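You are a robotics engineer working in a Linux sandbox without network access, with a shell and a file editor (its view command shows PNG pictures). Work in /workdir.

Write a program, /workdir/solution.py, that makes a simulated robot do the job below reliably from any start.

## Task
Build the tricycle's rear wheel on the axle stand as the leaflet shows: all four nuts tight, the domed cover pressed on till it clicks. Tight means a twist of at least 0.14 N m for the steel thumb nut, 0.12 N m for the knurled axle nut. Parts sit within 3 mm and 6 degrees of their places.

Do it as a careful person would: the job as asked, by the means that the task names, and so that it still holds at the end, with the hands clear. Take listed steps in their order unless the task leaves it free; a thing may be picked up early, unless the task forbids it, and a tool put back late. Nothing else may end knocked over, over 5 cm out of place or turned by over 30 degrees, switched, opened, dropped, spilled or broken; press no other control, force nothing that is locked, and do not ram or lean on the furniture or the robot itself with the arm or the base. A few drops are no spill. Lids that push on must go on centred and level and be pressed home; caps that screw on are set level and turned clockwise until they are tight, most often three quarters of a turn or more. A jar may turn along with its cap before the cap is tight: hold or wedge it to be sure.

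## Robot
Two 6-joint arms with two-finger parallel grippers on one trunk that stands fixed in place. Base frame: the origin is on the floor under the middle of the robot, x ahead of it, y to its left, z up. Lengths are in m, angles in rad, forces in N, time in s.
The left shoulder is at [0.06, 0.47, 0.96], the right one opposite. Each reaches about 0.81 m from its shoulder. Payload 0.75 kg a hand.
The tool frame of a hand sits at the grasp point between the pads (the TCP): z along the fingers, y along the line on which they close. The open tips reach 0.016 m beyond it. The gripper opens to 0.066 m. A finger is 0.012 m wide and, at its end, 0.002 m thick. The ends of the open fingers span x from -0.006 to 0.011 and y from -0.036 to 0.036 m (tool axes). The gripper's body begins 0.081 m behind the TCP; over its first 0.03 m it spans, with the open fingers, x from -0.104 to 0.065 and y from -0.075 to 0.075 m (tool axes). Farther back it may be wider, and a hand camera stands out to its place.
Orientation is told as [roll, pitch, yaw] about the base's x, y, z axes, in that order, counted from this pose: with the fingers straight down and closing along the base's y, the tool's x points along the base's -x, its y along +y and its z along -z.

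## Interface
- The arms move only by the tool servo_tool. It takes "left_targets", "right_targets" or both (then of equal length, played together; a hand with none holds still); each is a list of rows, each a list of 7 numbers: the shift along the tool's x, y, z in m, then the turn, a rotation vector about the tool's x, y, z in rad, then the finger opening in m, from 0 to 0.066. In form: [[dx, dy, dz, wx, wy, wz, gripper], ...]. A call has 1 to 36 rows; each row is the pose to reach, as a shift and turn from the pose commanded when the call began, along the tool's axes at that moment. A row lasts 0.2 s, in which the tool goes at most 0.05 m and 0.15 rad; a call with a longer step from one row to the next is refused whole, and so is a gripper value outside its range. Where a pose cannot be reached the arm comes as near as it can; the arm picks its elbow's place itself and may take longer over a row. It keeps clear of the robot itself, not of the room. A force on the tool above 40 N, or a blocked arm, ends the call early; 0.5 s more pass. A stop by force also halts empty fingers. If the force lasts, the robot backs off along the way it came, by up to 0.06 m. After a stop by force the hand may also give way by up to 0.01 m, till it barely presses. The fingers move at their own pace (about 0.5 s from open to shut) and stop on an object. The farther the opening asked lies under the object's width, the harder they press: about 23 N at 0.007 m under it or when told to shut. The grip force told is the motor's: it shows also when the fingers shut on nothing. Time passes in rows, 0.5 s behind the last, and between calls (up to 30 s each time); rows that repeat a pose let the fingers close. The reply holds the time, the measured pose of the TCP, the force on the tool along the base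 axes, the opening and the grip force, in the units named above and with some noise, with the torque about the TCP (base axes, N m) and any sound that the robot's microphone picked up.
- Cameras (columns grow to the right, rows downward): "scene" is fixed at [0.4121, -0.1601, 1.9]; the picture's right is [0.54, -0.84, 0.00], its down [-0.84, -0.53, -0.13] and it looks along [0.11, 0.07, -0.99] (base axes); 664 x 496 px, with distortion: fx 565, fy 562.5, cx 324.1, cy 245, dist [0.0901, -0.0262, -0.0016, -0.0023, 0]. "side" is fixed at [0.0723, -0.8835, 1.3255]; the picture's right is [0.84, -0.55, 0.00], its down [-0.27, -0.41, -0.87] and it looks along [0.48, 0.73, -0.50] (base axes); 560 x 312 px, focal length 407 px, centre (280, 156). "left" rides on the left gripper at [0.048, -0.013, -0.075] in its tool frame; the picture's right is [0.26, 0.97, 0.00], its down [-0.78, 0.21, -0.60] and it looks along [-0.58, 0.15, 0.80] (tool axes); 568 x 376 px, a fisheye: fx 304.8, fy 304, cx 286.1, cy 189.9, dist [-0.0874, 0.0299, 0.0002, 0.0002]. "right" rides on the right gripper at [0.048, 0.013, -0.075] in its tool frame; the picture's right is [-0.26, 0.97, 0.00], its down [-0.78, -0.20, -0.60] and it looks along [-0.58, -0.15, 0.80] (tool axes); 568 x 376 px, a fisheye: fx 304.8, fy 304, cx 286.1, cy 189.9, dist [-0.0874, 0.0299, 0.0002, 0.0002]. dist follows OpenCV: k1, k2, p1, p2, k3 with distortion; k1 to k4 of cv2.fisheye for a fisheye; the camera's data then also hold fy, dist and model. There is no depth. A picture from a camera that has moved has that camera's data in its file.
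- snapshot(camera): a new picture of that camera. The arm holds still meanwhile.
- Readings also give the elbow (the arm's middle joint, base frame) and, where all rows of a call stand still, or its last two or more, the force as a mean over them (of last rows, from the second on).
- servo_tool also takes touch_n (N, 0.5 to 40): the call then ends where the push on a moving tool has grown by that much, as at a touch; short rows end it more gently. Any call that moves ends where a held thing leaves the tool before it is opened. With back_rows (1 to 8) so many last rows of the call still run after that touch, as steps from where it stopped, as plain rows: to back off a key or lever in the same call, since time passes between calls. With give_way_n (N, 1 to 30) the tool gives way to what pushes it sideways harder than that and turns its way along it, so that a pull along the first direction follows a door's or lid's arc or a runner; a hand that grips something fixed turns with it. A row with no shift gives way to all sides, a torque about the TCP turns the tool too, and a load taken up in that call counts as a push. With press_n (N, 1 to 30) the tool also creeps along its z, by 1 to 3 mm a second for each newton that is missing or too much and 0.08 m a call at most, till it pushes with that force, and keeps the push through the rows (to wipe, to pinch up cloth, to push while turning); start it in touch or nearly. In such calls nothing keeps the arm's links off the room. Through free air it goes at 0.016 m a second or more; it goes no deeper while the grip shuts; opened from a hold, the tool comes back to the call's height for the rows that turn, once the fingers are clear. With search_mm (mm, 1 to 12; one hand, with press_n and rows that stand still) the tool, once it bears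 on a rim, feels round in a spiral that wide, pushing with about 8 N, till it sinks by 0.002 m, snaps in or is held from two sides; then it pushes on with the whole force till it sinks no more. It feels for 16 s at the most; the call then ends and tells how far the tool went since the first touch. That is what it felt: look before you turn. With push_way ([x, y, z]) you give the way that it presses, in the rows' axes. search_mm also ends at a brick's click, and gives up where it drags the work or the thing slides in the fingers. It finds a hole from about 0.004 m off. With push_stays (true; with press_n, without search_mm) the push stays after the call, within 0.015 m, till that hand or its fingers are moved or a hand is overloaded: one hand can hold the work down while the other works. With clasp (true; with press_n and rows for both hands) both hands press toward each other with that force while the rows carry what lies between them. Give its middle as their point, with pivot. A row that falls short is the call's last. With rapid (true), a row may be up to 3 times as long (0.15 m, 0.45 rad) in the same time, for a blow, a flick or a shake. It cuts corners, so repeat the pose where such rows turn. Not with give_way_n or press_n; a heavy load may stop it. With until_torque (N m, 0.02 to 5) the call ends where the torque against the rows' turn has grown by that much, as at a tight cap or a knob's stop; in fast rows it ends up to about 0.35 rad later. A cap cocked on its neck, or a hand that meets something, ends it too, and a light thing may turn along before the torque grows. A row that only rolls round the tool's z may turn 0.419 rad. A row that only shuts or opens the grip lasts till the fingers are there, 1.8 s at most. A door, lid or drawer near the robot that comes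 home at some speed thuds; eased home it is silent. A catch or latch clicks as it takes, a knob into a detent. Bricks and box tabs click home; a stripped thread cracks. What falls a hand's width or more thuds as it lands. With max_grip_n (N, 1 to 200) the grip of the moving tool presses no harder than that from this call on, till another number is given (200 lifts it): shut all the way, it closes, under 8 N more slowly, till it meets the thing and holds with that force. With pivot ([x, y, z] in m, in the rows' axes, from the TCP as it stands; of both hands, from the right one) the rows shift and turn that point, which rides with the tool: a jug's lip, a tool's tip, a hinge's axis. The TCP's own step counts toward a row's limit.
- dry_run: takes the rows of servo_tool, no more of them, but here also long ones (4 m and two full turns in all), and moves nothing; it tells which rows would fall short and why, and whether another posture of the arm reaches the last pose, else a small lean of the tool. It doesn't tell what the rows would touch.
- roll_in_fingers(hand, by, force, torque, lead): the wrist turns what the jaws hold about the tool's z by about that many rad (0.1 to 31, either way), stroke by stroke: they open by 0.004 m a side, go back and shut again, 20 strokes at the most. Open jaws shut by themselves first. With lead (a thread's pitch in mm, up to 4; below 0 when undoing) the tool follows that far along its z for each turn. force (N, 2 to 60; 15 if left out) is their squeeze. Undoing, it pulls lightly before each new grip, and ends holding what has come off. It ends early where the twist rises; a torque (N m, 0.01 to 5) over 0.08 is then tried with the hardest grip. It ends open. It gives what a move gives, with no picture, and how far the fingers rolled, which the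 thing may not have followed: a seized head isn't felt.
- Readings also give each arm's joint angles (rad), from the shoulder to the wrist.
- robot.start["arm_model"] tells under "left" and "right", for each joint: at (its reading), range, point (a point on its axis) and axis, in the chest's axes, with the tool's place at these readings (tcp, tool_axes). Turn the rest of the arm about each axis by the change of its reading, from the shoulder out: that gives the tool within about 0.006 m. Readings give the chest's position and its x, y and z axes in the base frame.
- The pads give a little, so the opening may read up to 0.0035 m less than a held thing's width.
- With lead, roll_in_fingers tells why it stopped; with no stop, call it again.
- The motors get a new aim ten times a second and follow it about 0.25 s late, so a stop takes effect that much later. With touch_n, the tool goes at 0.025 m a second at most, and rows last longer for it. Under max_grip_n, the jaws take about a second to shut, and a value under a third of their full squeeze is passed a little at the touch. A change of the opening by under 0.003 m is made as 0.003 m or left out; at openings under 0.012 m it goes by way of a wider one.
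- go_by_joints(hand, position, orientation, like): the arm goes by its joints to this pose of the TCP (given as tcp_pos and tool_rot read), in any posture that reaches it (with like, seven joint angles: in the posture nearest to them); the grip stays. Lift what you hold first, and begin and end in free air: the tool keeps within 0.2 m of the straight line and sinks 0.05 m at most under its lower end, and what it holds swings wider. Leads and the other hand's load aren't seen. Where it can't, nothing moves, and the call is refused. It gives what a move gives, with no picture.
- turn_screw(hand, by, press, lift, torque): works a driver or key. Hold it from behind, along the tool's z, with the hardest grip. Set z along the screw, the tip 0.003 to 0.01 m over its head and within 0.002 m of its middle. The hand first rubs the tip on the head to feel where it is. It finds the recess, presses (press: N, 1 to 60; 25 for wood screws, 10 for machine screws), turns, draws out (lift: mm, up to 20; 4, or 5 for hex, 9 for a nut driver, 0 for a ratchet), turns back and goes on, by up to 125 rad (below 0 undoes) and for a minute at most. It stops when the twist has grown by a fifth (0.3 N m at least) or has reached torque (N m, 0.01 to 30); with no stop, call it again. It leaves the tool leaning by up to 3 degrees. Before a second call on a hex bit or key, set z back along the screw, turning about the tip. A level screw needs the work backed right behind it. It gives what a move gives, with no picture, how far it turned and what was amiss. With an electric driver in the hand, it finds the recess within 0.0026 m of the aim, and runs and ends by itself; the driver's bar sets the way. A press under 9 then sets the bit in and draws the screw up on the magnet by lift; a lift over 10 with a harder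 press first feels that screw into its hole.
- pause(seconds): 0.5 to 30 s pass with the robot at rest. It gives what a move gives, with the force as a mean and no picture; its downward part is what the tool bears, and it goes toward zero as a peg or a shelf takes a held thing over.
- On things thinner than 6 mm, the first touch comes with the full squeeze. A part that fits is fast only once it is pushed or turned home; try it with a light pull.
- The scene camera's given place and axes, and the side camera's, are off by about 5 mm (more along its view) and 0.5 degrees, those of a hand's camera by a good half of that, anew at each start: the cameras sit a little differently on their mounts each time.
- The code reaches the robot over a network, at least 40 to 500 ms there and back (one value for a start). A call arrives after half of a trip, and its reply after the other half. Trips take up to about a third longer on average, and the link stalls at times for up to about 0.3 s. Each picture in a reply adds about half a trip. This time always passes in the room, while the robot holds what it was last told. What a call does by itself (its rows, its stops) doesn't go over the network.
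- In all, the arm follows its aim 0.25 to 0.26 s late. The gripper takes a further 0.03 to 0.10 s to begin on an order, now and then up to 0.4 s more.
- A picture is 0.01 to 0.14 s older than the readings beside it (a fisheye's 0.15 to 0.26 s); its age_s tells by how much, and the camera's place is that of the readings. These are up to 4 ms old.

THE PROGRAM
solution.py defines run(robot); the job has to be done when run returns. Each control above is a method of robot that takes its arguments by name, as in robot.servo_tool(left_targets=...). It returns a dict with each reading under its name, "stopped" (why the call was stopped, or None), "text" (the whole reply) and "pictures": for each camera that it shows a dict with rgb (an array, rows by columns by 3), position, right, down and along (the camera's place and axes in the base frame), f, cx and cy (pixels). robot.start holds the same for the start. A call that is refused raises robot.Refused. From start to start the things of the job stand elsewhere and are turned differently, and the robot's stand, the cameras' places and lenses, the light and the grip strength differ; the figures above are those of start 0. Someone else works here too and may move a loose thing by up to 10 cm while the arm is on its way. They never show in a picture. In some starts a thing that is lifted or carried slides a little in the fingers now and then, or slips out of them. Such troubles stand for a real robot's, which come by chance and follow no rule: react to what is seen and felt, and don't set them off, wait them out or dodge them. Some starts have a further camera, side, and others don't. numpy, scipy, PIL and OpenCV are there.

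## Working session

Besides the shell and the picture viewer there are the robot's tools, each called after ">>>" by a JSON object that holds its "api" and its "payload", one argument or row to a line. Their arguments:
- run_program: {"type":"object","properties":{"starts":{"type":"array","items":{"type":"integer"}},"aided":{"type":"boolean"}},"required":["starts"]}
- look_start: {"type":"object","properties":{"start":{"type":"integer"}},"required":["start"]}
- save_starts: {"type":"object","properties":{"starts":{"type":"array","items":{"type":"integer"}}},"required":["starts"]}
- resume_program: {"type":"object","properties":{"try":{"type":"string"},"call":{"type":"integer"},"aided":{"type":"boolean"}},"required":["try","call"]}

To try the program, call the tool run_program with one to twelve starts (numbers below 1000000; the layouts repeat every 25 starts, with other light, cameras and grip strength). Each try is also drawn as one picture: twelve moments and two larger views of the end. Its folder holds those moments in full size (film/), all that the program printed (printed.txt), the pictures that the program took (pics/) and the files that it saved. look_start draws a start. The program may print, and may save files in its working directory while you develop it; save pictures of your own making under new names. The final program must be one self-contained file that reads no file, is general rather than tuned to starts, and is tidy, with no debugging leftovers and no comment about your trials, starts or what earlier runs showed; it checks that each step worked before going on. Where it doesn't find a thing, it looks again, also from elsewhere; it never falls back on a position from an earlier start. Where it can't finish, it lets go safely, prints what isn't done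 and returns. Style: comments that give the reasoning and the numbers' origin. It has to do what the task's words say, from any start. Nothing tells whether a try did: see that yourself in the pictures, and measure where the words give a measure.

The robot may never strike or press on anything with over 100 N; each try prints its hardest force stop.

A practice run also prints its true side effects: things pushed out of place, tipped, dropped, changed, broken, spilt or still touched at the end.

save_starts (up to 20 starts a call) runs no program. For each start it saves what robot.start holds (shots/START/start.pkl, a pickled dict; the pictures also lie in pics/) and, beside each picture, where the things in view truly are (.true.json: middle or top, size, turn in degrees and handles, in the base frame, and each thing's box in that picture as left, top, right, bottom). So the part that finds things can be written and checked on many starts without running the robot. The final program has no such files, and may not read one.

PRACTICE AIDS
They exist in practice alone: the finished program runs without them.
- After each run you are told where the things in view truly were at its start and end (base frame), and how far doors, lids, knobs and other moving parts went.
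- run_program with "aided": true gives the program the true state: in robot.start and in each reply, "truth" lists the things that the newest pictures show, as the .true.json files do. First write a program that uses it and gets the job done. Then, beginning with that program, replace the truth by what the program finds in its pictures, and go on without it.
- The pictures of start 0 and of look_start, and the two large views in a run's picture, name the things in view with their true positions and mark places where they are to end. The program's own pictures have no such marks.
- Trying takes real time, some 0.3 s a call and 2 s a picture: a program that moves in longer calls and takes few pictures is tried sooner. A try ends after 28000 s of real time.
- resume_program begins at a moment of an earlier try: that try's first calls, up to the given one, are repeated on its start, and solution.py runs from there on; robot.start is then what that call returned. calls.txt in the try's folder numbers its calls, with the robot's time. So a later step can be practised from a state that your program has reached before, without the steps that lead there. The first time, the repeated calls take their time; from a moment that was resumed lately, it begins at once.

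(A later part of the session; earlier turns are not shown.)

```bash
cd /workdir; ls; wc -l src/*.py; cat build.sh; cat src/a_math.py src/d_arm.py
```

```text
build.sh
dev
exp
last.sh
old
pics
runs
shots
solution.py
src
start0
tmp
   73 src/a_math.py
  317 src/b_fit.py
   83 src/c_shapes.py
  299 src/d_arm.py
  165 src/e_find.py
  315 src/f_bench.py
  285 src/g_handle.py
  378 src/h_job.py
 1915 total
#!/bin/bash
# build.sh [experiment file]: with an experiment, the dev harness is appended
cd /workdir
if [ -n "$1" ]; then cat src/*.py dev/harness.py "$1" > solution.py; else cat src/*.py > solution.py; fi
python3 -c "import ast;ast.parse(open('solution.py').read())" && wc -l solution.py
import copy
import itertools

import cv2
import numpy as np
from scipy.ndimage import distance_transform_edt
from scipy.spatial.transform import Rotation

MM = 1e-3
DEG = np.pi / 180
UP = np.array([0.0, 0.0, 1.0])
FINGERS_DOWN = np.diag([-1.0, 1.0, -1.0])   # tool axes at roll = pitch = yaw = 0


# ----------------------------------------------------------------- small maths

def norm(v):
    return float(np.linalg.norm(v))


def unit(v):
    return v / (np.linalg.norm(v, axis=-1, keepdims=True) + 1e-12)


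def cross(a, b):
    return a[..., [1, 2, 0]] * b[..., [2, 0, 1]] - a[..., [2, 0, 1]] * b[..., [1, 2, 0]]


def skew(w):
    return np.array([[0, -w[2], w[1]], [w[2], 0, -w[0]], [-w[1], w[0], 0.0]])


def turn(w):
    """Rotation matrix of a rotation vector."""
    angle, K = norm(w), skew(w)
    if angle < 1e-9:
        return np.eye(3) + K
    return np.eye(3) + np.sin(angle) / angle * K + (1 - np.cos(angle)) / angle ** 2 * K @ K


def rotvec(R):
    return Rotation.from_matrix(R).as_rotvec()


def swing(a, b):
    """Smallest rotation that takes direction a to direction b."""
    axis = cross(a, b)
    if norm(axis) < 1e-9:
        axis = 1e-9 * cross(a, np.array([0.6, 0.8, 0.0]))
    return turn(axis / norm(axis) * np.arctan2(norm(axis), a @ b))


def wrap(angle, period=2 * np.pi):
    return (angle + period / 2) % period - period / 2


def heading(azimuth):
    return np.array([np.cos(azimuth), np.sin(azimuth), 0.0])


def azimuth_of(v):
    return float(np.arctan2(v[1], v[0]))


def bearing(R):
    """The azimuth that a hand faces."""
    return azimuth_of(cross(R[:, 1], UP))


def leaning(azimuth, lean):
    """Tool axes with the fingers leant from straight down towards `azimuth`; they close level."""
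    return turn(UP * azimuth) @ turn(np.array([0, -lean, 0.0])) @ FINGERS_DOWN



# ---------------------------------------------------------------------- the arms

class Trouble(Exception):
    """The job can't go on, and why."""


class Mishap(Trouble):
    """A step went wrong, but may be tried again."""


ACROSS = np.array([0.0, 1.0, 0.0])
WIDE_OPEN = 66 * MM
# Joint angles here: waist, upper arm from the upright, elbow bend, forearm roll, wrist pitch, hand
# roll. The bounds keep off the stops, the straight elbow and the straight wrist, where it would flip.
LOWEST = np.array([-2.0, -1.0, 0.28, -2.6, 0.3, -2.8])
HIGHEST = np.array([2.0, 1.36, 2.7, 2.6, 2.1, 2.8])
RESERVE = np.array([0, 0.06, 0.12, 0, 0.15, 0])     # what they leave for a part that is otherwise out of reach
# Each joint is a spring between its aim and its angle, with dry friction. The figures are fitted to
# the readings of free moves and pushes; "lever" is that of the hand's weight about the joint, in m.
STIFFNESS = np.array([72, 265, 227, 10.4, 37, 10.4])            # N m per rad
FRICTION = np.array([5.8, 2, 2, 1.6, 2, 4]) * 1e-3              # rad that a moving joint trails its aim
FRICTION_PER_LEVER = np.array([0, 23, 21, 26, 9, 0]) * 1e-3     # and more under load
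SAG_PER_LEVER = np.array([0, 43, 36, 69, 23, 0]) * 1e-3
SCATTER = np.array([2, 3, 4.5, 3, 4.5, 4]) * 1e-3               # of where a joint comes to rest
# What sets the true hand apart from the read one, with its usual size: the joints' zeros, the shift
# and turn of the arm's foot against the bench, and the shift and turn of the camera on the hand.
ERROR_SIZES = np.array([0.015] * 3 + [0.04] * 3 + [0.010] * 3 + [0.010] * 3 + [0.0025] * 3 + [0.004] * 3)


class Arm:
    """One arm: its kinematics, what its pictures have told of its errors, and its moves."""

    def __init__(self, robot, side):
        self.robot, self.side = robot, side
        model = robot.start["arm_model"][side]
        point = np.array(model["point"])
        self.shoulder = point[1] + robot.start["chest position"]
        self.links = [norm(point[3] - point[1]), norm(point[5] - point[3]), norm(model["tcp"] - point[5])]
        self.errors, self.error_cov = np.zeros(18), np.diag(ERROR_SIZES ** 2)
        self.sounds = ""
        self.read(robot.start)
        self.opening, self.friction = WIDE_OPEN, FRICTION.copy()
        # Rows count from the commanded pose, which no reading tells; `aim` is the estimate of it.
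        # The doubt is that of its shift and turn, and of each joint's friction.
        self.doubt = np.diag(np.r_[np.zeros(6), 0.3 * (FRICTION + 0.3 * FRICTION_PER_LEVER)] ** 2)
        self.guess_aim(self.lead(self.q, 0))
        self.mounts = []                        # the camera in the tool frame, as the readings give it
        self.cast = None                        # the camera's tint
        self.held = None                        # the part in the fingers, in the tool frame

    # Kinematics as read.

    def chain(self, q):
        """TCP, tool axes and the 6 x 6 Jacobian at the joint angles q."""
        p, R, points, axes = self.shoulder, np.eye(3), [], []
        upper, fore, hand = self.links
        for angle, axis, length in zip(q, (UP, ACROSS, ACROSS, UP, ACROSS, UP), (0, upper, fore, 0, hand, 0)):
            points.append(p)
            axes.append(R @ axis)
            R = R @ turn(axis * angle)
            p = p + R[:, 2] * length
        axes = np.array(axes)
        return p, R, np.vstack([cross(axes, p - np.array(points)).T, axes.T])

    def angles(self, p, R):
        upper, fore, hand = self.links
        wrist = p - R[:, 2] * hand - self.shoulder
        bend = np.arccos(np.clip((wrist @ wrist - upper ** 2 - fore ** 2) / (2 * upper * fore), -1, 1))
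        waist = azimuth_of(wrist)
        lift = (np.arctan2(norm(wrist[:2]), wrist[2])
                - np.arctan2(fore * np.sin(bend), upper + fore * np.cos(bend)))
        W = (turn(UP * waist) @ turn(ACROSS * (lift + bend))).T @ R
        return np.array([waist, lift, bend, np.arctan2(W[1, 2], W[0, 2]), np.arccos(np.clip(W[2, 2], -1, 1)),
                         np.arctan2(W[2, 1], -W[2, 0])])

    def read(self, reply):
        R = Rotation.from_euler("xyz", reply[self.side + "_tool_rot"]).as_matrix() @ FINGERS_DOWN
        self.q = self.angles(np.array(reply[self.side + "_tcp_pos"]), R)
        self.width = reply[self.side + "_gripper_width"]
        self.sounds += reply.get("heard") or ""

    # Kinematics as calibrated.

    def pose(self, q=None):
        """Where the hand truly is, in the bench's frame."""
        p, R, _ = self.chain((self.q if q is None else q) + self.errors[:6])
        foot = turn(self.errors[9:12])
        return self.shoulder + self.errors[6:9] + foot @ (p - self.shoulder), foot @ R

    def solve(self, p, R):
        foot = turn(self.errors[9:12])
        return self.angles(self.shoulder + (p - self.shoulder - self.errors[6:9]) @ foot,
                           foot.T @ R) - self.errors[:6]

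    def slack(self, p, R, stretch=False):
        """How far (rad) the joint nearest to its bound is inside it; below 0 the pose is out of reach."""
        q = self.solve(p, R)
        return (np.minimum(q - LOWEST, HIGHEST - q) + stretch * RESERVE).min()

    def mount(self):
        p, R = (np.mean(values, 0) for values in zip(*self.mounts))
        return p, Rotation.from_matrix(R).as_matrix()

    def camera(self, q):
        """The camera's true pose, and how it changes (shift, turn) with each of the errors."""
        p, R = self.pose(q)
        offset, axes = self.mount()
        eye = p + R @ (offset + self.errors[12:15])
        joints = self.chain(q + self.errors[:6])[2]
        J = np.zeros((6, 18))
        J[:, :6] = np.vstack([joints[:3] - skew(eye - p) @ joints[3:], joints[3:]])
        J[:, 6:12] = np.block([[np.eye(3), -skew(eye - self.shoulder)], [np.zeros((3, 3)), np.eye(3)]])
        J[:, 12:] = np.kron(np.eye(2), R)
        return eye, R @ turn(self.errors[15:]) @ axes, J

    def hand_in(self, view):
        """The hand's pose when the view was taken, from the camera's."""
        offset, axes = self.mount()
        R = view.R @ (turn(self.errors[15:]) @ axes).T
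        return view.p - R @ (offset + self.errors[12:15]), R

    def calibrate_mount(self, picture):
        """The fingers show where the camera sits on the hand."""
        view = self.view_of(picture)
        view.hidden = View(picture).hidden
        offset, axes = self.mount()
        view.p, view.R = offset, axes
        fingers = [Body(f"finger {s}", ACROSS * s * self.width / 2) for s in (1, -1)]
        edges = [visible_edges(view, finger) for finger in fingers]
        points = np.vstack([finger.p + edge[0] for finger, edge in zip(fingers, edges)])
        shifts = np.mgrid[-8:8.1:0.8, -7:7.1:0.8, -9:9.1:1.5].reshape(3, -1).T * MM
        score = edge_agreement(view, edge_map(view, 1.5), view.project(points - shifts[:, None]),
                               np.vstack([edge[2] for edge in edges]))
        expect(view, ERROR_SIZES[12], ERROR_SIZES[15])
        view.p = offset + shifts[score.argmax()]
        fit([view], fingers, (5, 4, 3, 2, 1.5))
        if view.match < 0.7:
            return False
        self.errors[12:] = np.r_[view.p - offset, rotvec(view.R @ axes.T)]
        self.error_cov[12:, 12:] = view.cov + np.diag([0.3 * MM] * 3 + [0.001] * 3) ** 2
        return True

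    def view_of(self, picture):
        """The picture as a View at the calibrated pose, with the fingers masked out."""
        view = View(picture, 1.0 if self.cast is None else self.cast)
        p, R, _ = self.chain(self.q)
        self.mounts.append(((view.p - p) @ R, R.T @ view.R))
        offset, axes = self.mount()
        R = view.R @ axes.T
        view.q = self.q = self.angles(view.p - R @ offset, R)     # the picture has the newest reading
        # The joints creep and flex a little between pictures, so old pictures slowly lose weight.
        self.error_cov[6:12, 6:12] += np.diag([0.3 * MM] * 3 + [0.0004] * 3) ** 2
        self.expect_view(view)
        p, R = self.pose()
        mask = np.zeros(view.hidden.shape, np.uint8)
        share = np.linspace(0, 1, 5)[:, None, None, None]     # straight edges bend in a fisheye
        for side in (1, -1):
            for piece in FINGER:
                corners = (piece + ACROSS * self.width / 2) * (1, side, 1)
                points = (corners[:, None] * share + corners * (1 - share)).reshape(-1, 3)
                cv2.fillConvexPoly(mask, cv2.convexHull(view.project(p + points @ R.T).astype(np.int32)), 1)
        view.hidden |= cv2.dilate(mask, np.ones((7, 7))) > 0
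        return view

    def expect_view(self, view):
        """Set a view to the camera's calibrated pose, free to move by as much as that is in doubt."""
        view.p, view.R, J = self.camera(view.q)
        view.cov = J @ self.error_cov @ J.T + np.diag([0.15 * MM] * 3 + [0.0006] * 3) ** 2
        view.prior, view.placed = (view.p.copy(), view.R.copy(), np.linalg.inv(view.cov)), False
        return view.prior

    def snapshot(self):
        picture = self.robot.snapshot(camera=self.side)["pictures"][self.side]
        if self.cast is None:       # the first picture is a wide one, with the table in it
            self.cast = colour_cast(picture)
        return self.view_of(picture)

    def learn(self, view, prior):
        """Kalman step: take the view's fitted pose into the errors."""
        p, R, information = prior
        gain = self.error_cov @ self.camera(view.q)[2].T @ information
        self.errors += gain @ np.r_[view.p - p, rotvec(view.R @ R.T)]
        self.error_cov -= gain @ (np.linalg.inv(information) - view.cov) @ gain.T

    # The commanded pose.

    def lead(self, q, way):
        """How far the aim is ahead of joints that slide up (way 1) or down (-1) in angle, or hang free (0)."""
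        lever = -self.chain(q)[2][2]
        return way * np.maximum(self.friction + FRICTION_PER_LEVER * np.abs(lever), 5e-4) - SAG_PER_LEVER * lever

    def aim_change(self):
        """How the joints' aims change with a shift of the commanded pose and a turn about the shoulder."""
        p, _, J = self.chain(self.aim)
        return np.linalg.solve(J, np.block([[np.eye(3), -skew(p - self.shoulder)], [np.zeros((3, 3)), np.eye(3)]]))

    def guess_aim(self, lead):
        """Start afresh: the aim lies somewhere within each joint's friction."""
        self.aim = self.q + lead
        band = np.linalg.solve(self.aim_change(), np.diag(self.lead(self.q, 1) - self.lead(self.q, 0)))
        self.doubt[:6], self.doubt[:, :6] = 0, 0
        self.doubt[:6, :6] = band @ band.T

    def track_aim(self, miss, way):
        """Kalman step after a free move: where the joints came to rest tells of aim and friction."""
        self.doubt += np.diag([1.2 * MM] * 3 + [1e-3] * 3 + [2e-4] * 6) ** 2
        H = np.c_[self.aim_change(), -np.diag(way)]
        noise = np.diag(SCATTER / np.maximum(np.abs(way), 0.05)) ** 2   # a joint that stood still tells nothing
        gain = self.doubt @ H.T @ np.linalg.inv(H @ self.doubt @ H.T + noise)
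        change = gain @ np.clip(miss, -0.03, 0.03)
        self.aim, self.friction = self.aim + H[:, :6] @ change[:6], self.friction + change[6:]
        self.doubt -= gain @ H @ self.doubt

    # Moves.

    def send(self, aims, **options):
        """Play these joint aims as rows, cut to the rows' limits. False if `until_torque` ended it."""
        rows, last = [], self.aim
        for aim in aims:
            (p0, R0, _), (p1, R1, _) = self.chain(last), self.chain(aim)
            n = int(max(norm(p1 - p0) / 0.044, norm(rotvec(R0.T @ R1)) / 0.138)) + 1
            rows += [last + (aim - last) * (i + 1) / n for i in range(n)]
            last = aim
        while rows:
            part, rows = rows[:36], rows[36:]
            p0, R0, _ = self.chain(self.aim)
            targets = [[*((p - p0) @ R0).tolist(), *rotvec(R0.T @ R).tolist(), float(self.opening)]
                       for p, R, _ in map(self.chain, part)]
            reply = self.robot.servo_tool(**{self.side + "_targets": targets}, **options)
            self.read(reply)
            if reply["stopped"]:
                # The aim is now where the arm stopped; from there it sags as far as friction lets it.
                self.guess_aim(np.clip(0, self.lead(self.q, -1), self.lead(self.q, 1)))
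                if "torque grew" in reply["stopped"]:
                    return False
                raise Mishap(reply["stopped"])
            self.aim = part[-1]
        return True

    def follow(self, path, rest=1, free=True, **options):
        """Take the joints along `path`, leading each by its friction. `free`: nothing is touched."""
        middle = self.lead(self.q, 0)
        idle = np.clip((self.aim - self.q - middle) / (self.lead(self.q, 1) - middle), -1, 1)
        last, way, aims = self.q, np.zeros(6), []
        for q in path:
            share = np.minimum(np.abs(q - last) / 0.001, 1)     # a joint with no way to go keeps its lead
            way, idle = way + share * (np.sign(q - last) - way), idle * (1 - share)
            aims.append(q + self.lead(q, way + idle))
            last = q
        if not self.send(aims + aims[-1:] * rest, **options):
            return False
        if free and rest:
            self.track_aim(self.q - last, way)
        return True

    def push(self, force):
        """Lean on what the hand touches with this force (N); with none, take all strain off it."""
        torques = self.chain(self.q)[2][:3].T @ (force * np.ones(3))
        aim = self.q + self.lead(self.q, np.clip(torques / 0.1, -1, 1)) + torques / STIFFNESS
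        self.send([self.aim + (aim - self.aim) * share for share in (0.35, 0.7, 1, 1)])

    def line(self, p, R, step=0.03, start=None):
        """Joint angles along the straight way to a pose, eased at both ends."""
        p0, R0 = start or self.pose()
        w = rotvec(R @ R0.T)
        n = int(max(norm(p - p0) / step, norm(w) / 0.1)) + 1
        return [self.solve(p0 + (p - p0) * s, turn(w * s) @ R0) for s in eased(n)]

    def move(self, p, R, step=0.03, **options):
        return self.follow(self.line(p, R, step), **options)

    def arc(self, start, end, step=0.04):
        """A long way: straight in the joints, which never takes the wrist through its flip."""
        (p0, R0), (p1, R1) = self.pose(start), self.pose(end)
        n = int(max(norm(p1 - p0) / step, norm(rotvec(R1 @ R0.T)) / 0.11, np.abs(end - start).max() / 0.2)) + 1
        return [start + (end - start) * s for s in eased(n)]

    def settle(self, p, R, tolerance, tries, step):
        """Go to a pose and correct until the TCP is within `tolerance` (m; one, or one per axis)."""
        for _ in range(tries):
            self.move(p, R, step, rest=2)
            if norm((self.pose()[0] - p) / tolerance) < 1:
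                break

    def rise(self, height, rest=0):
        p, R = self.pose()
        self.move(p + UP * height, R, 0.012, rest=rest)

    def grip(self, opening):
        self.opening = float(np.clip(opening, 0, WIDE_OPEN))
        self.send([self.aim])


def eased(n):
    """Shares of a way in about n steps; longer ways get short first and last steps against sway."""
    steps = np.ones(n) if n < 3 else np.r_[0.4, np.ones(n - 1), 0.4, 0.2]
    return np.cumsum(steps) / steps.sum()
```

```bash
cd /workdir; cat src/h_job.py
```

```text
# ------------------------------------------------------------ building the wheel

ORDER = ("collar", "studded disc", "tyre", "drilled disc", "thumb nut", "thumb nut", "thumb nut",
         "bush", "washer", "axle nut", "cover")     # as on the leaflet
# Height of each part's underside over the board, in mm, from the stack of the parts' sizes: where
# it meets what it goes on, where it sits by its own weight, and where it ends.
MEETS, SITS, HOME = (dict(zip(dict.fromkeys(ORDER), heights)) for heights in np.array([
    (92.8, 24.3, 24.3), (92.8, 36.3, 36.3), (48.5, 39.4, 39.4), (67.7, 50.3, 50.3), (64, 58.3, 53.3),
    (92.8, 58.3, 58.3), (92.8, 76.3, 76.3), (92.8, 89.3, 81.8), (95, 83.4, 82.3)]).T * MM)
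NUTS = {"thumb nut": (0.8 * MM, 0.14), "axle nut": (1.25 * MM, 0.12)}     # pitch (M5, M8), twist asked
SEATED = 2.2 * MM       # the task allows 3 mm; a picture gives a height to about 0.7 mm
# Studs are told by their angle from the side of the wheel that is nearest to the right shoulder.
IN_REACH = 66 * DEG     # a nut can be set on a stud this far round
WORK_ANGLE = 8 * DEG    # here the hand can swing round a thumb nut without meeting the axle


class Job(Handler):
    """Builds the wheel. A seat is a part's pose in the wheel's frame, so it follows stand and wheel."""

    def __init__(self, robot):
        super().__init__(robot)
        self.thumb_nuts = []    # the seats of those that are tight

    def start(self):
        for arm in self.arms:
            known = arm.calibrate_mount(self.robot.start["pictures"][arm.side])
            self.rest(arm)
            if not known and not arm.calibrate_mount(self.picture(arm.side)):
                print(f"The {arm.side} fingers don't show clearly; going by the camera's given place.")
        cameras = ["scene"] * 2 + ["side"] * ("side" in self.robot.start["pictures"])
        if not any(self.find_board(self.picture(camera)) for camera in cameras):
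            raise Trouble("the board with the axle stand is nowhere to be seen")
        self.survey()

    def picture(self, camera):
        return self.robot.snapshot(camera=camera)["pictures"][camera]

    # Seats.

    def on_wheel(self, seat, height):
        """Where a part is that is lined up with its seat, with its underside at that height."""
        return Body(seat.kind, np.r_[seat.p[:2], height], seat.R).borne_by(self.wheel.p, self.wheel.R)

    def angle_of(self, seat):
        return wrap(azimuth_of(self.wheel.R @ seat.p) - azimuth_of(self.right.shoulder - self.axle))

    def free_studs(self):
        seats = [Body("thumb nut", np.r_[stud * MM, 0]) for stud in STUDS]
        return [seat for seat in seats if all(norm((seat.p - nut.p)[:2]) > 0.01 for nut in self.thumb_nuts)]

    def seats(self, kind):
        """All the ways in which a part may sit."""
        places = [np.zeros(3)]
        if kind == "thumb nut":
            places = [seat.p for seat in self.free_studs() if abs(self.angle_of(seat)) < IN_REACH + 10 * DEG]
        return [Body(kind, place + UP * SITS[kind], turn(UP * spin))
                for place in places for spin in (SPINS[::12] if kind == "drilled disc" else SPINS)]

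    # Putting a part on.

    def hand_at(self, seat, height):
        part = self.on_wheel(seat, height)
        return hand_for(self.right.held, part.p, part.R)

    def height(self):
        """Of the held part's underside over the board."""
        return self.held(self.right)[0].p[2] - self.axle[2]

    def line_up(self, seat):
        """Bring the held part to just over its seat, correcting by eye on the way down."""
        arm, meets = self.right, MEETS[seat.kind]
        if self.height() < meets + 3 * MM and norm((self.held(arm)[0].p - self.on_wheel(seat, 0).p)[:2]) < 0.01:
            arm.rise(meets + 6 * MM - self.height(), rest=2)
        else:
            self.cross_to(arm, *self.hand_at(seat, CROSSING))
        for gap in np.array([7, 3, 3, 3]) * MM:
            self.check_hold(arm)
            p, R = self.hand_at(seat, meets + gap)
            tolerance = np.array([0.7, 0.7, 1.5]) * MM
            if gap < 5 * MM and norm((arm.pose()[0] - p) / tolerance) < 1:
                break
            arm.settle(p, R, tolerance, 3, 0.008)

    def wiggle(self, seat, radius):
        """Stir the held part round its seat under a light push (4 N), so that it finds its way on."""
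        arm, height, path = self.right, self.height() - 6 * MM, []
        for share in np.arange(1, 17) / 16:
            shift = radius * np.sin(np.pi * share) * heading(4 * np.pi * share)
            spin = radius / STUD_CIRCLE * np.sin(2 * np.pi * share) * (seat.kind == "drilled disc")
            part = self.on_wheel(seat, height)
            path.append(arm.solve(*hand_for(arm.held, part.p + shift, turn(UP * spin) @ part.R)))
        arm.follow(path, rest=2, free=False)

    def slide_on(self, seat):
        """Lower the held part in steps so short that the soft arm presses 7 N at most if it catches."""
        arm, sits, radii = self.right, SITS[seat.kind], [2.5 * MM, 1.5 * MM]
        while self.height() > sits + 1.5 * MM:
            goal = max(self.height() - 10 * MM, sits - 3 * MM)
            arm.move(*self.hand_at(seat, goal), 0.004, rest=2, free=False)
            if self.height() > max(goal + 4 * MM, sits + 1.5 * MM):
                if not radii:
                    break
                self.wiggle(seat, radii.pop())

    def put_on(self, seat):
        """Put the held part on its seat and let go of it."""
        arm, kind = self.right, seat.kind
        # What is well onto the axle slides down by itself; anything else has to go most of the way.
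        low_enough = max(MEETS[kind] - 9 * MM, (MEETS[kind] + SITS[kind]) / 2 if kind in NUTS else SITS[kind] + 3 * MM)
        for _ in range(3):
            self.line_up(seat)
            arm.sounds = ""
            self.slide_on(seat)
            self.check_hold(arm)
            if self.height() < low_enough:
                break
        else:
            arm.rise(MEETS[kind] + 0.01 - self.height())
            self.set_down(arm)
            raise Mishap(f"the {kind} would not go on")
        if kind in NUTS:    # to where it can be worked, and a first stroke to start the thread
            place = self.turned_to(seat, WORK_ANGLE, self.height())
            for azimuth in self.sweep(arm.held, place, 25 * DEG)[1:]:
                self.glide(arm.held, place - UP * 1 * MM, azimuth, free=False)
        if kind == "cover":
            self.press((8, 12, 16))
        self.let_go(arm, kind)

    # Nuts and cover.

    def turned_to(self, seat, angle, height):
        """Reckon with the wheel turned so that a stud is at that angle; gives the seat's place then."""
        if seat.kind == "thumb nut":
            self.wheel.R = turn(UP * (angle - self.angle_of(seat))) @ self.wheel.R
        return self.on_wheel(seat, height).p

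    def hand_on(self, held, place, azimuth):
        """The hand's pose on an upright part at that place, facing that way."""
        return hand_for(held, place, turn(UP * (azimuth - bearing(held.R.T))))

    def sweep(self, held, place, most):
        """The widest clockwise swing that the hand has round a nut: its merit, first and last azimuth."""
        azimuths = azimuth_of(place - self.right.shoulder) + np.linspace(most, -most, 19)
        eases = np.array([self.ease(self.right, *self.hand_on(held, place, azimuth), GRIPS[held.kind][0] + SPARE,
                                    rise=0.01) for azimuth in azimuths])
        best = (0,) + (bearing(self.right.pose()[1]),) * 2
        for free, run in itertools.groupby(range(19), key=lambda i: eases[i] > 0.03):
            run = list(run)
            first, last = azimuths[run[0]], azimuths[run[-1]]
            best = max(best, (free * (first - last + 0.5 * eases[run].mean()), first, last), key=lambda way: way[0])
        return best

    def glide(self, held, place, azimuth, **options):
        """Swing the hand about a nut's axis, while the nut goes round the axle to `place`."""
        arm, middle = self.right, pinched(held)
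        (p0, R0), (p1, R1) = arm.pose(), self.hand_on(held, place, azimuth)
        swung = wrap(bearing(R1) - bearing(R0))
        lean = rotvec(turn(-UP * swung) @ R1 @ R0.T)
        start, end = p0 + R0 @ middle - self.axle, p1 + R1 @ middle - self.axle
        round_axle = wrap(azimuth_of(end) - azimuth_of(start)) * (held.kind == "thumb nut")
        end, path = turn(-UP * round_axle) @ end, []
        for s in eased(int(max(abs(swung), abs(round_axle), norm(lean)) / 0.125) + 2):
            R = turn(UP * swung * s) @ turn(lean * s) @ R0
            path.append(arm.solve(self.axle + turn(UP * round_axle * s) @ (start + (end - start) * s) - R @ middle, R))
        return arm.follow(path, **options)

    def come_round(self, held, seat, height, azimuth):
        """Bring the open fingers down round a nut that is on its seat."""
        arm = self.right
        arm.opening = GRIPS[seat.kind][0] + SPARE
        self.cross_to(arm, *self.hand_on(held, self.on_wheel(seat, height + 25 * MM).p, azimuth))
        self.look(arm, *([] if seat in self.thumb_nuts else [self.on_wheel(seat, height)]))
        for over, step in ((16 * MM, 0.012), (0, 0.006)):
            arm.settle(*self.hand_on(held, self.on_wheel(seat, height + over).p, azimuth), 1.5 * MM, 2, step)

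    def turn_wheel(self, seat, height, by):
        """Turn the wheel by a thumb nut, hand and wheel as one."""
        arm, start = self.right, self.on_wheel(seat, height).p
        end, outward = self.axle + turn(UP * by) @ (start - self.axle), azimuth_of(start - arm.shoulder)

        def ease(held, azimuth):
            return min(self.ease(arm, *self.hand_on(held, start, azimuth), GRIPS[seat.kind][0] + SPARE),
                       arm.slack(*self.hand_on(held, end, azimuth + by)) / 0.3)

        held, azimuth = max(itertools.product([grasp(seat.kind, 0, slant) for slant in SLANTS],
                                              outward - by / 2 + np.arange(-30, 31, 10) * DEG),
                            key=lambda way: ease(*way))
        self.come_round(held, seat, height, azimuth)
        self.close_on(arm, seat.kind)
        self.glide(held, end, azimuth + by - 3 * DEG, free=False)     # any twist left over tightens
        self.let_go_of_nut(held, seat)
        self.look(arm)

    def bring_free_stud(self):
        for _ in range(4):
            free = min(map(self.angle_of, self.free_studs()), key=abs)
            if abs(free) < IN_REACH:
                return
            seat = min(self.thumb_nuts, key=lambda seat: abs(self.angle_of(seat)))
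            angle = self.angle_of(seat)
            goal = np.clip(angle - free + np.sign(free) * 50 * DEG, -72 * DEG, 72 * DEG)
            self.turn_wheel(seat, HOME["thumb nut"], goal - angle)
        raise Trouble("the wheel does not turn to a free stud")

    def let_go_of_nut(self, held, seat):
        """The hand tells where the nut has got to, and with it the wheel."""
        p, R = self.right.pose()
        self.turned_to(seat, self.angle_of(held.borne_by(p, R).within(self.wheel.p, self.wheel.R)), 0)
        self.let_go(self.right, seat.kind)

    def screw(self, seat, height):
        """Run a nut down stroke by stroke and tighten it."""
        arm, kind = self.right, seat.kind
        (pitch, twist), home, width = NUTS[kind], HOME[kind], GRIPS[kind][0]
        if kind == "thumb nut" and abs(self.angle_of(seat) - WORK_ANGLE) > 15 * DEG:
            self.turn_wheel(seat, height, WORK_ANGLE - self.angle_of(seat))
        place = self.on_wheel(seat, home).p
        _, first, last, held = max(((*self.sweep(held, place, 45 * DEG), held)
                                    for held in (grasp(kind, 0, slant) for slant in SLANTS)), key=lambda way: way[0])
        if first - last < 20 * DEG:
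            raise Trouble(f"there is no room to turn the {kind}")
        self.come_round(held, seat, height, first)
        # A free nut takes under 0.07 N m. Once it bears, two strokes go well beyond the twist asked,
        # or until the fingers slip; a last one proves that the nut stands that twist without turning.
        limits, stage = (0.07, 0.2, 0.2, twist), 0
        for stroke in range(int(1.4 * (height - home + 1 * MM) / pitch * 2 * np.pi / (first - last)) + 6):
            self.close_on(arm, kind)
            height = max(height - pitch * (first - last) / (2 * np.pi), home)
            place = self.turned_to(seat, WORK_ANGLE, height)
            bears = not self.glide(held, place - UP * 0.7 * MM, last, free=False, until_torque=limits[stage])
            if bears and stage == 3:
                return self.let_go_of_nut(held, seat)
            stage = (stage + (bears or stage > 0)) % 4
            if stage:
                arm.push(0)
            # A nut that bears drags the wheel round; fingers that open less bring it back.
            arm.grip(width + (SPARE / 2 if stage else SPARE))
            self.glide(held, place, first, free=not stage)
            if stroke % 5 == 4 and not stage:
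                nut = self.gauge(self.look(arm, self.on_wheel(seat, height)), seat)
                height = np.clip((height + nut.p[2] - self.axle[2]) / 2, home, SITS[kind]) if nut else height
        arm.rise(HOVER)
        raise Mishap(f"the {kind} does not get tight")

    def press(self, forces):
        """Push straight down, harder and harder, until the cover clicks."""
        for force in forces:
            if not self.clicked():
                self.right.push(-UP * force)

    def clicked(self):
        return "snap" in self.right.sounds or "click" in self.right.sounds

    def press_dome(self, seat):
        """Where the fingers slid on the cover's wall, their shut tips press on its top."""
        arm, top = self.right, self.on_wheel(seat, SITS["cover"] + HEIGHT["cover"]).p
        outward = azimuth_of(top - arm.shoulder)
        ways = [leaning(outward, slant) for slant in SLANTS]
        R = max(ways, key=lambda R: min(arm.slack(top + UP * 0.03 - R @ PINCH, R), 0.15) - 0.1 * R[2, 2])
        tip = TIP_CORNERS[(TIP_CORNERS @ R[2]).argmin()]
        arm.opening = 0
        self.cross_to(arm, top + UP * 25 * MM - R @ tip, R)
        arm.settle(top + UP * 3 * MM - R @ tip, R, 1.5 * MM, 3, 0.008)
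        arm.move(top - UP * 3 * MM - R @ tip, R, 0.003, free=False)
        self.press((10, 15, 20, 25, 30))
        self.let_go(arm, "cover")

    # Checking.

    def gauge(self, view, seat):
        """The part as the view shows it, anywhere on its way down to its seat; None if it isn't there."""
        others, best = self.things(), (0, None)
        for height in np.arange(HOME[seat.kind], MEETS[seat.kind] + 2 * MM, 0.7 * MM):
            part = self.on_wheel(seat, height)
            _, uv, normal, _ = visible_edges(view, part, others)
            if len(uv) > 15:
                best = max(best, (edge_agreement(view, view.edges(), uv, normal) * np.sqrt(len(uv)), part),
                           key=lambda trial: trial[0])
        part = best[1]
        if part is None:
            return None
        if part.kind == "studded disc":     # it may have spun on its way down
            spun_to_edges(view, part, others, np.arange(-60, 60, 1.5) * DEG)
        fit([view], [expect(part, (0.7 * MM, 0.7 * MM, 1.5 * MM), 0.03)], (3, 2, 1.5), others)
        part.views = [view]
        return part if part.match > 0.4 else None

    def inspect(self, seat):
        """See that a part which was let go is on its seat, if need be from a second place."""
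        expected = self.on_wheel(seat, SITS[seat.kind])
        part = self.gauge(self.look(self.right, expected), seat)
        if part is None:
            view = self.look_at(self.right, expected.middle, 0.12 + RADIUS[seat.kind])
            part = view and self.gauge(view, seat)
        if part and part.kind == "studded disc":
            self.wheel.R = turn(UP * azimuth_of(part.R[:, 0]))
        return part

    def enter(self, seat):
        """Count a part as built. From now on it is a landmark; the tyre, with its play, only hides."""
        kind, place = seat.kind, np.r_[seat.p[:2], HOME[seat.kind]]
        names = ("tubes",) if kind == "tyre" else ("tubes", "rings", "walls")
        self.stand.shape = self.stand.shape.joined(seat.shape, place, True, names)
        self.wheel.shape = self.wheel.shape.joined(seat.shape, place, False, names)
        self.built.append(kind)
        self.thumb_nuts += [seat] * (kind == "thumb nut")
        alike = sorted((body for body in self.loose if body.kind == kind), key=lambda body: -body.merit)
        self.loose = [body for body in self.loose if body not in alike[ORDER.count(kind) - self.built.count(kind):]]

    def recover(self):
        """After a mishap: note what has fallen from the fingers, and get them clear."""
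        for arm in self.arms:
            arm.push(0)
            if arm.held and arm.width < GRIPS[arm.held.kind][0] - 6 * MM:
                place, kind, arm.held = self.held(arm)[0].middle, arm.held.kind, None
                self.loose.append(Body(kind, np.r_[place[:2], self.floor(place)]))
            if not arm.held:
                arm.grip(arm.width + SPARE)
            if arm.pose()[0][2] < self.board.p[2] + CROSSING + 0.02:
                arm.rise(HOVER)

    def mount(self, kind):
        """One part, from finding it to seeing it home; after a mishap, from wherever it then is."""
        seat, fast, tight, mishap = None, False, False, None
        for _ in range(12):
            try:
                if mishap:
                    self.recover()
                mishap, holding = None, self.right.held or self.left.held
                if holding or seat is None:
                    if kind == "thumb nut" and not holding:
                        self.bring_free_stud()
                    seat = self.take(kind, self.seats(kind))
                    self.put_on(seat)
                clicked = kind == "cover" and self.clicked()
                part = self.inspect(seat)
                height = part.p[2] - self.axle[2] if part else HOME[kind]
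                if not (part or fast or clicked):
                    seat = None
                elif not (fast or clicked) and (height > SITS[kind] + SEATED or part.tilt > 5 * DEG):
                    arm, held = self.choose_grasp(part, self.seats(kind))
                    self.pick(arm, part, held)
                elif kind in NUTS and not (tight and height < HOME[kind] + SEATED):
                    fast = True     # on its thread: from now on it must not be pulled at
                    self.screw(seat, np.clip(height, HOME[kind], SITS[kind]))
                    tight = True
                elif kind == "cover" and not clicked:
                    self.press_dome(seat)
                else:
                    return self.enter(seat)
            except Mishap as error:
                mishap = error
                print(f"Trying again: {mishap}.")
        raise Trouble(f"the {kind} could not be fitted")

    def finish(self):
        """Leave nothing in the hands, and take them out of the way."""
        for arm in self.arms:
            if arm.held:
                self.set_down(arm)
            self.rest(arm)


def run(robot):
    job = Job(robot)
    try:
        job.start()
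        for kind in ORDER:
            job.mount(kind)
        print("The wheel is built: four nuts tight, the cover clicked home.")
    except (Trouble, robot.Refused) as trouble:
        print(f"Stopped: {trouble}. Not done: {', '.join(ORDER[len(job.built):])}.")
    try:
        job.finish()
    except (Trouble, robot.Refused) as trouble:
        print(f"The hands could not be cleared: {trouble}.")
```

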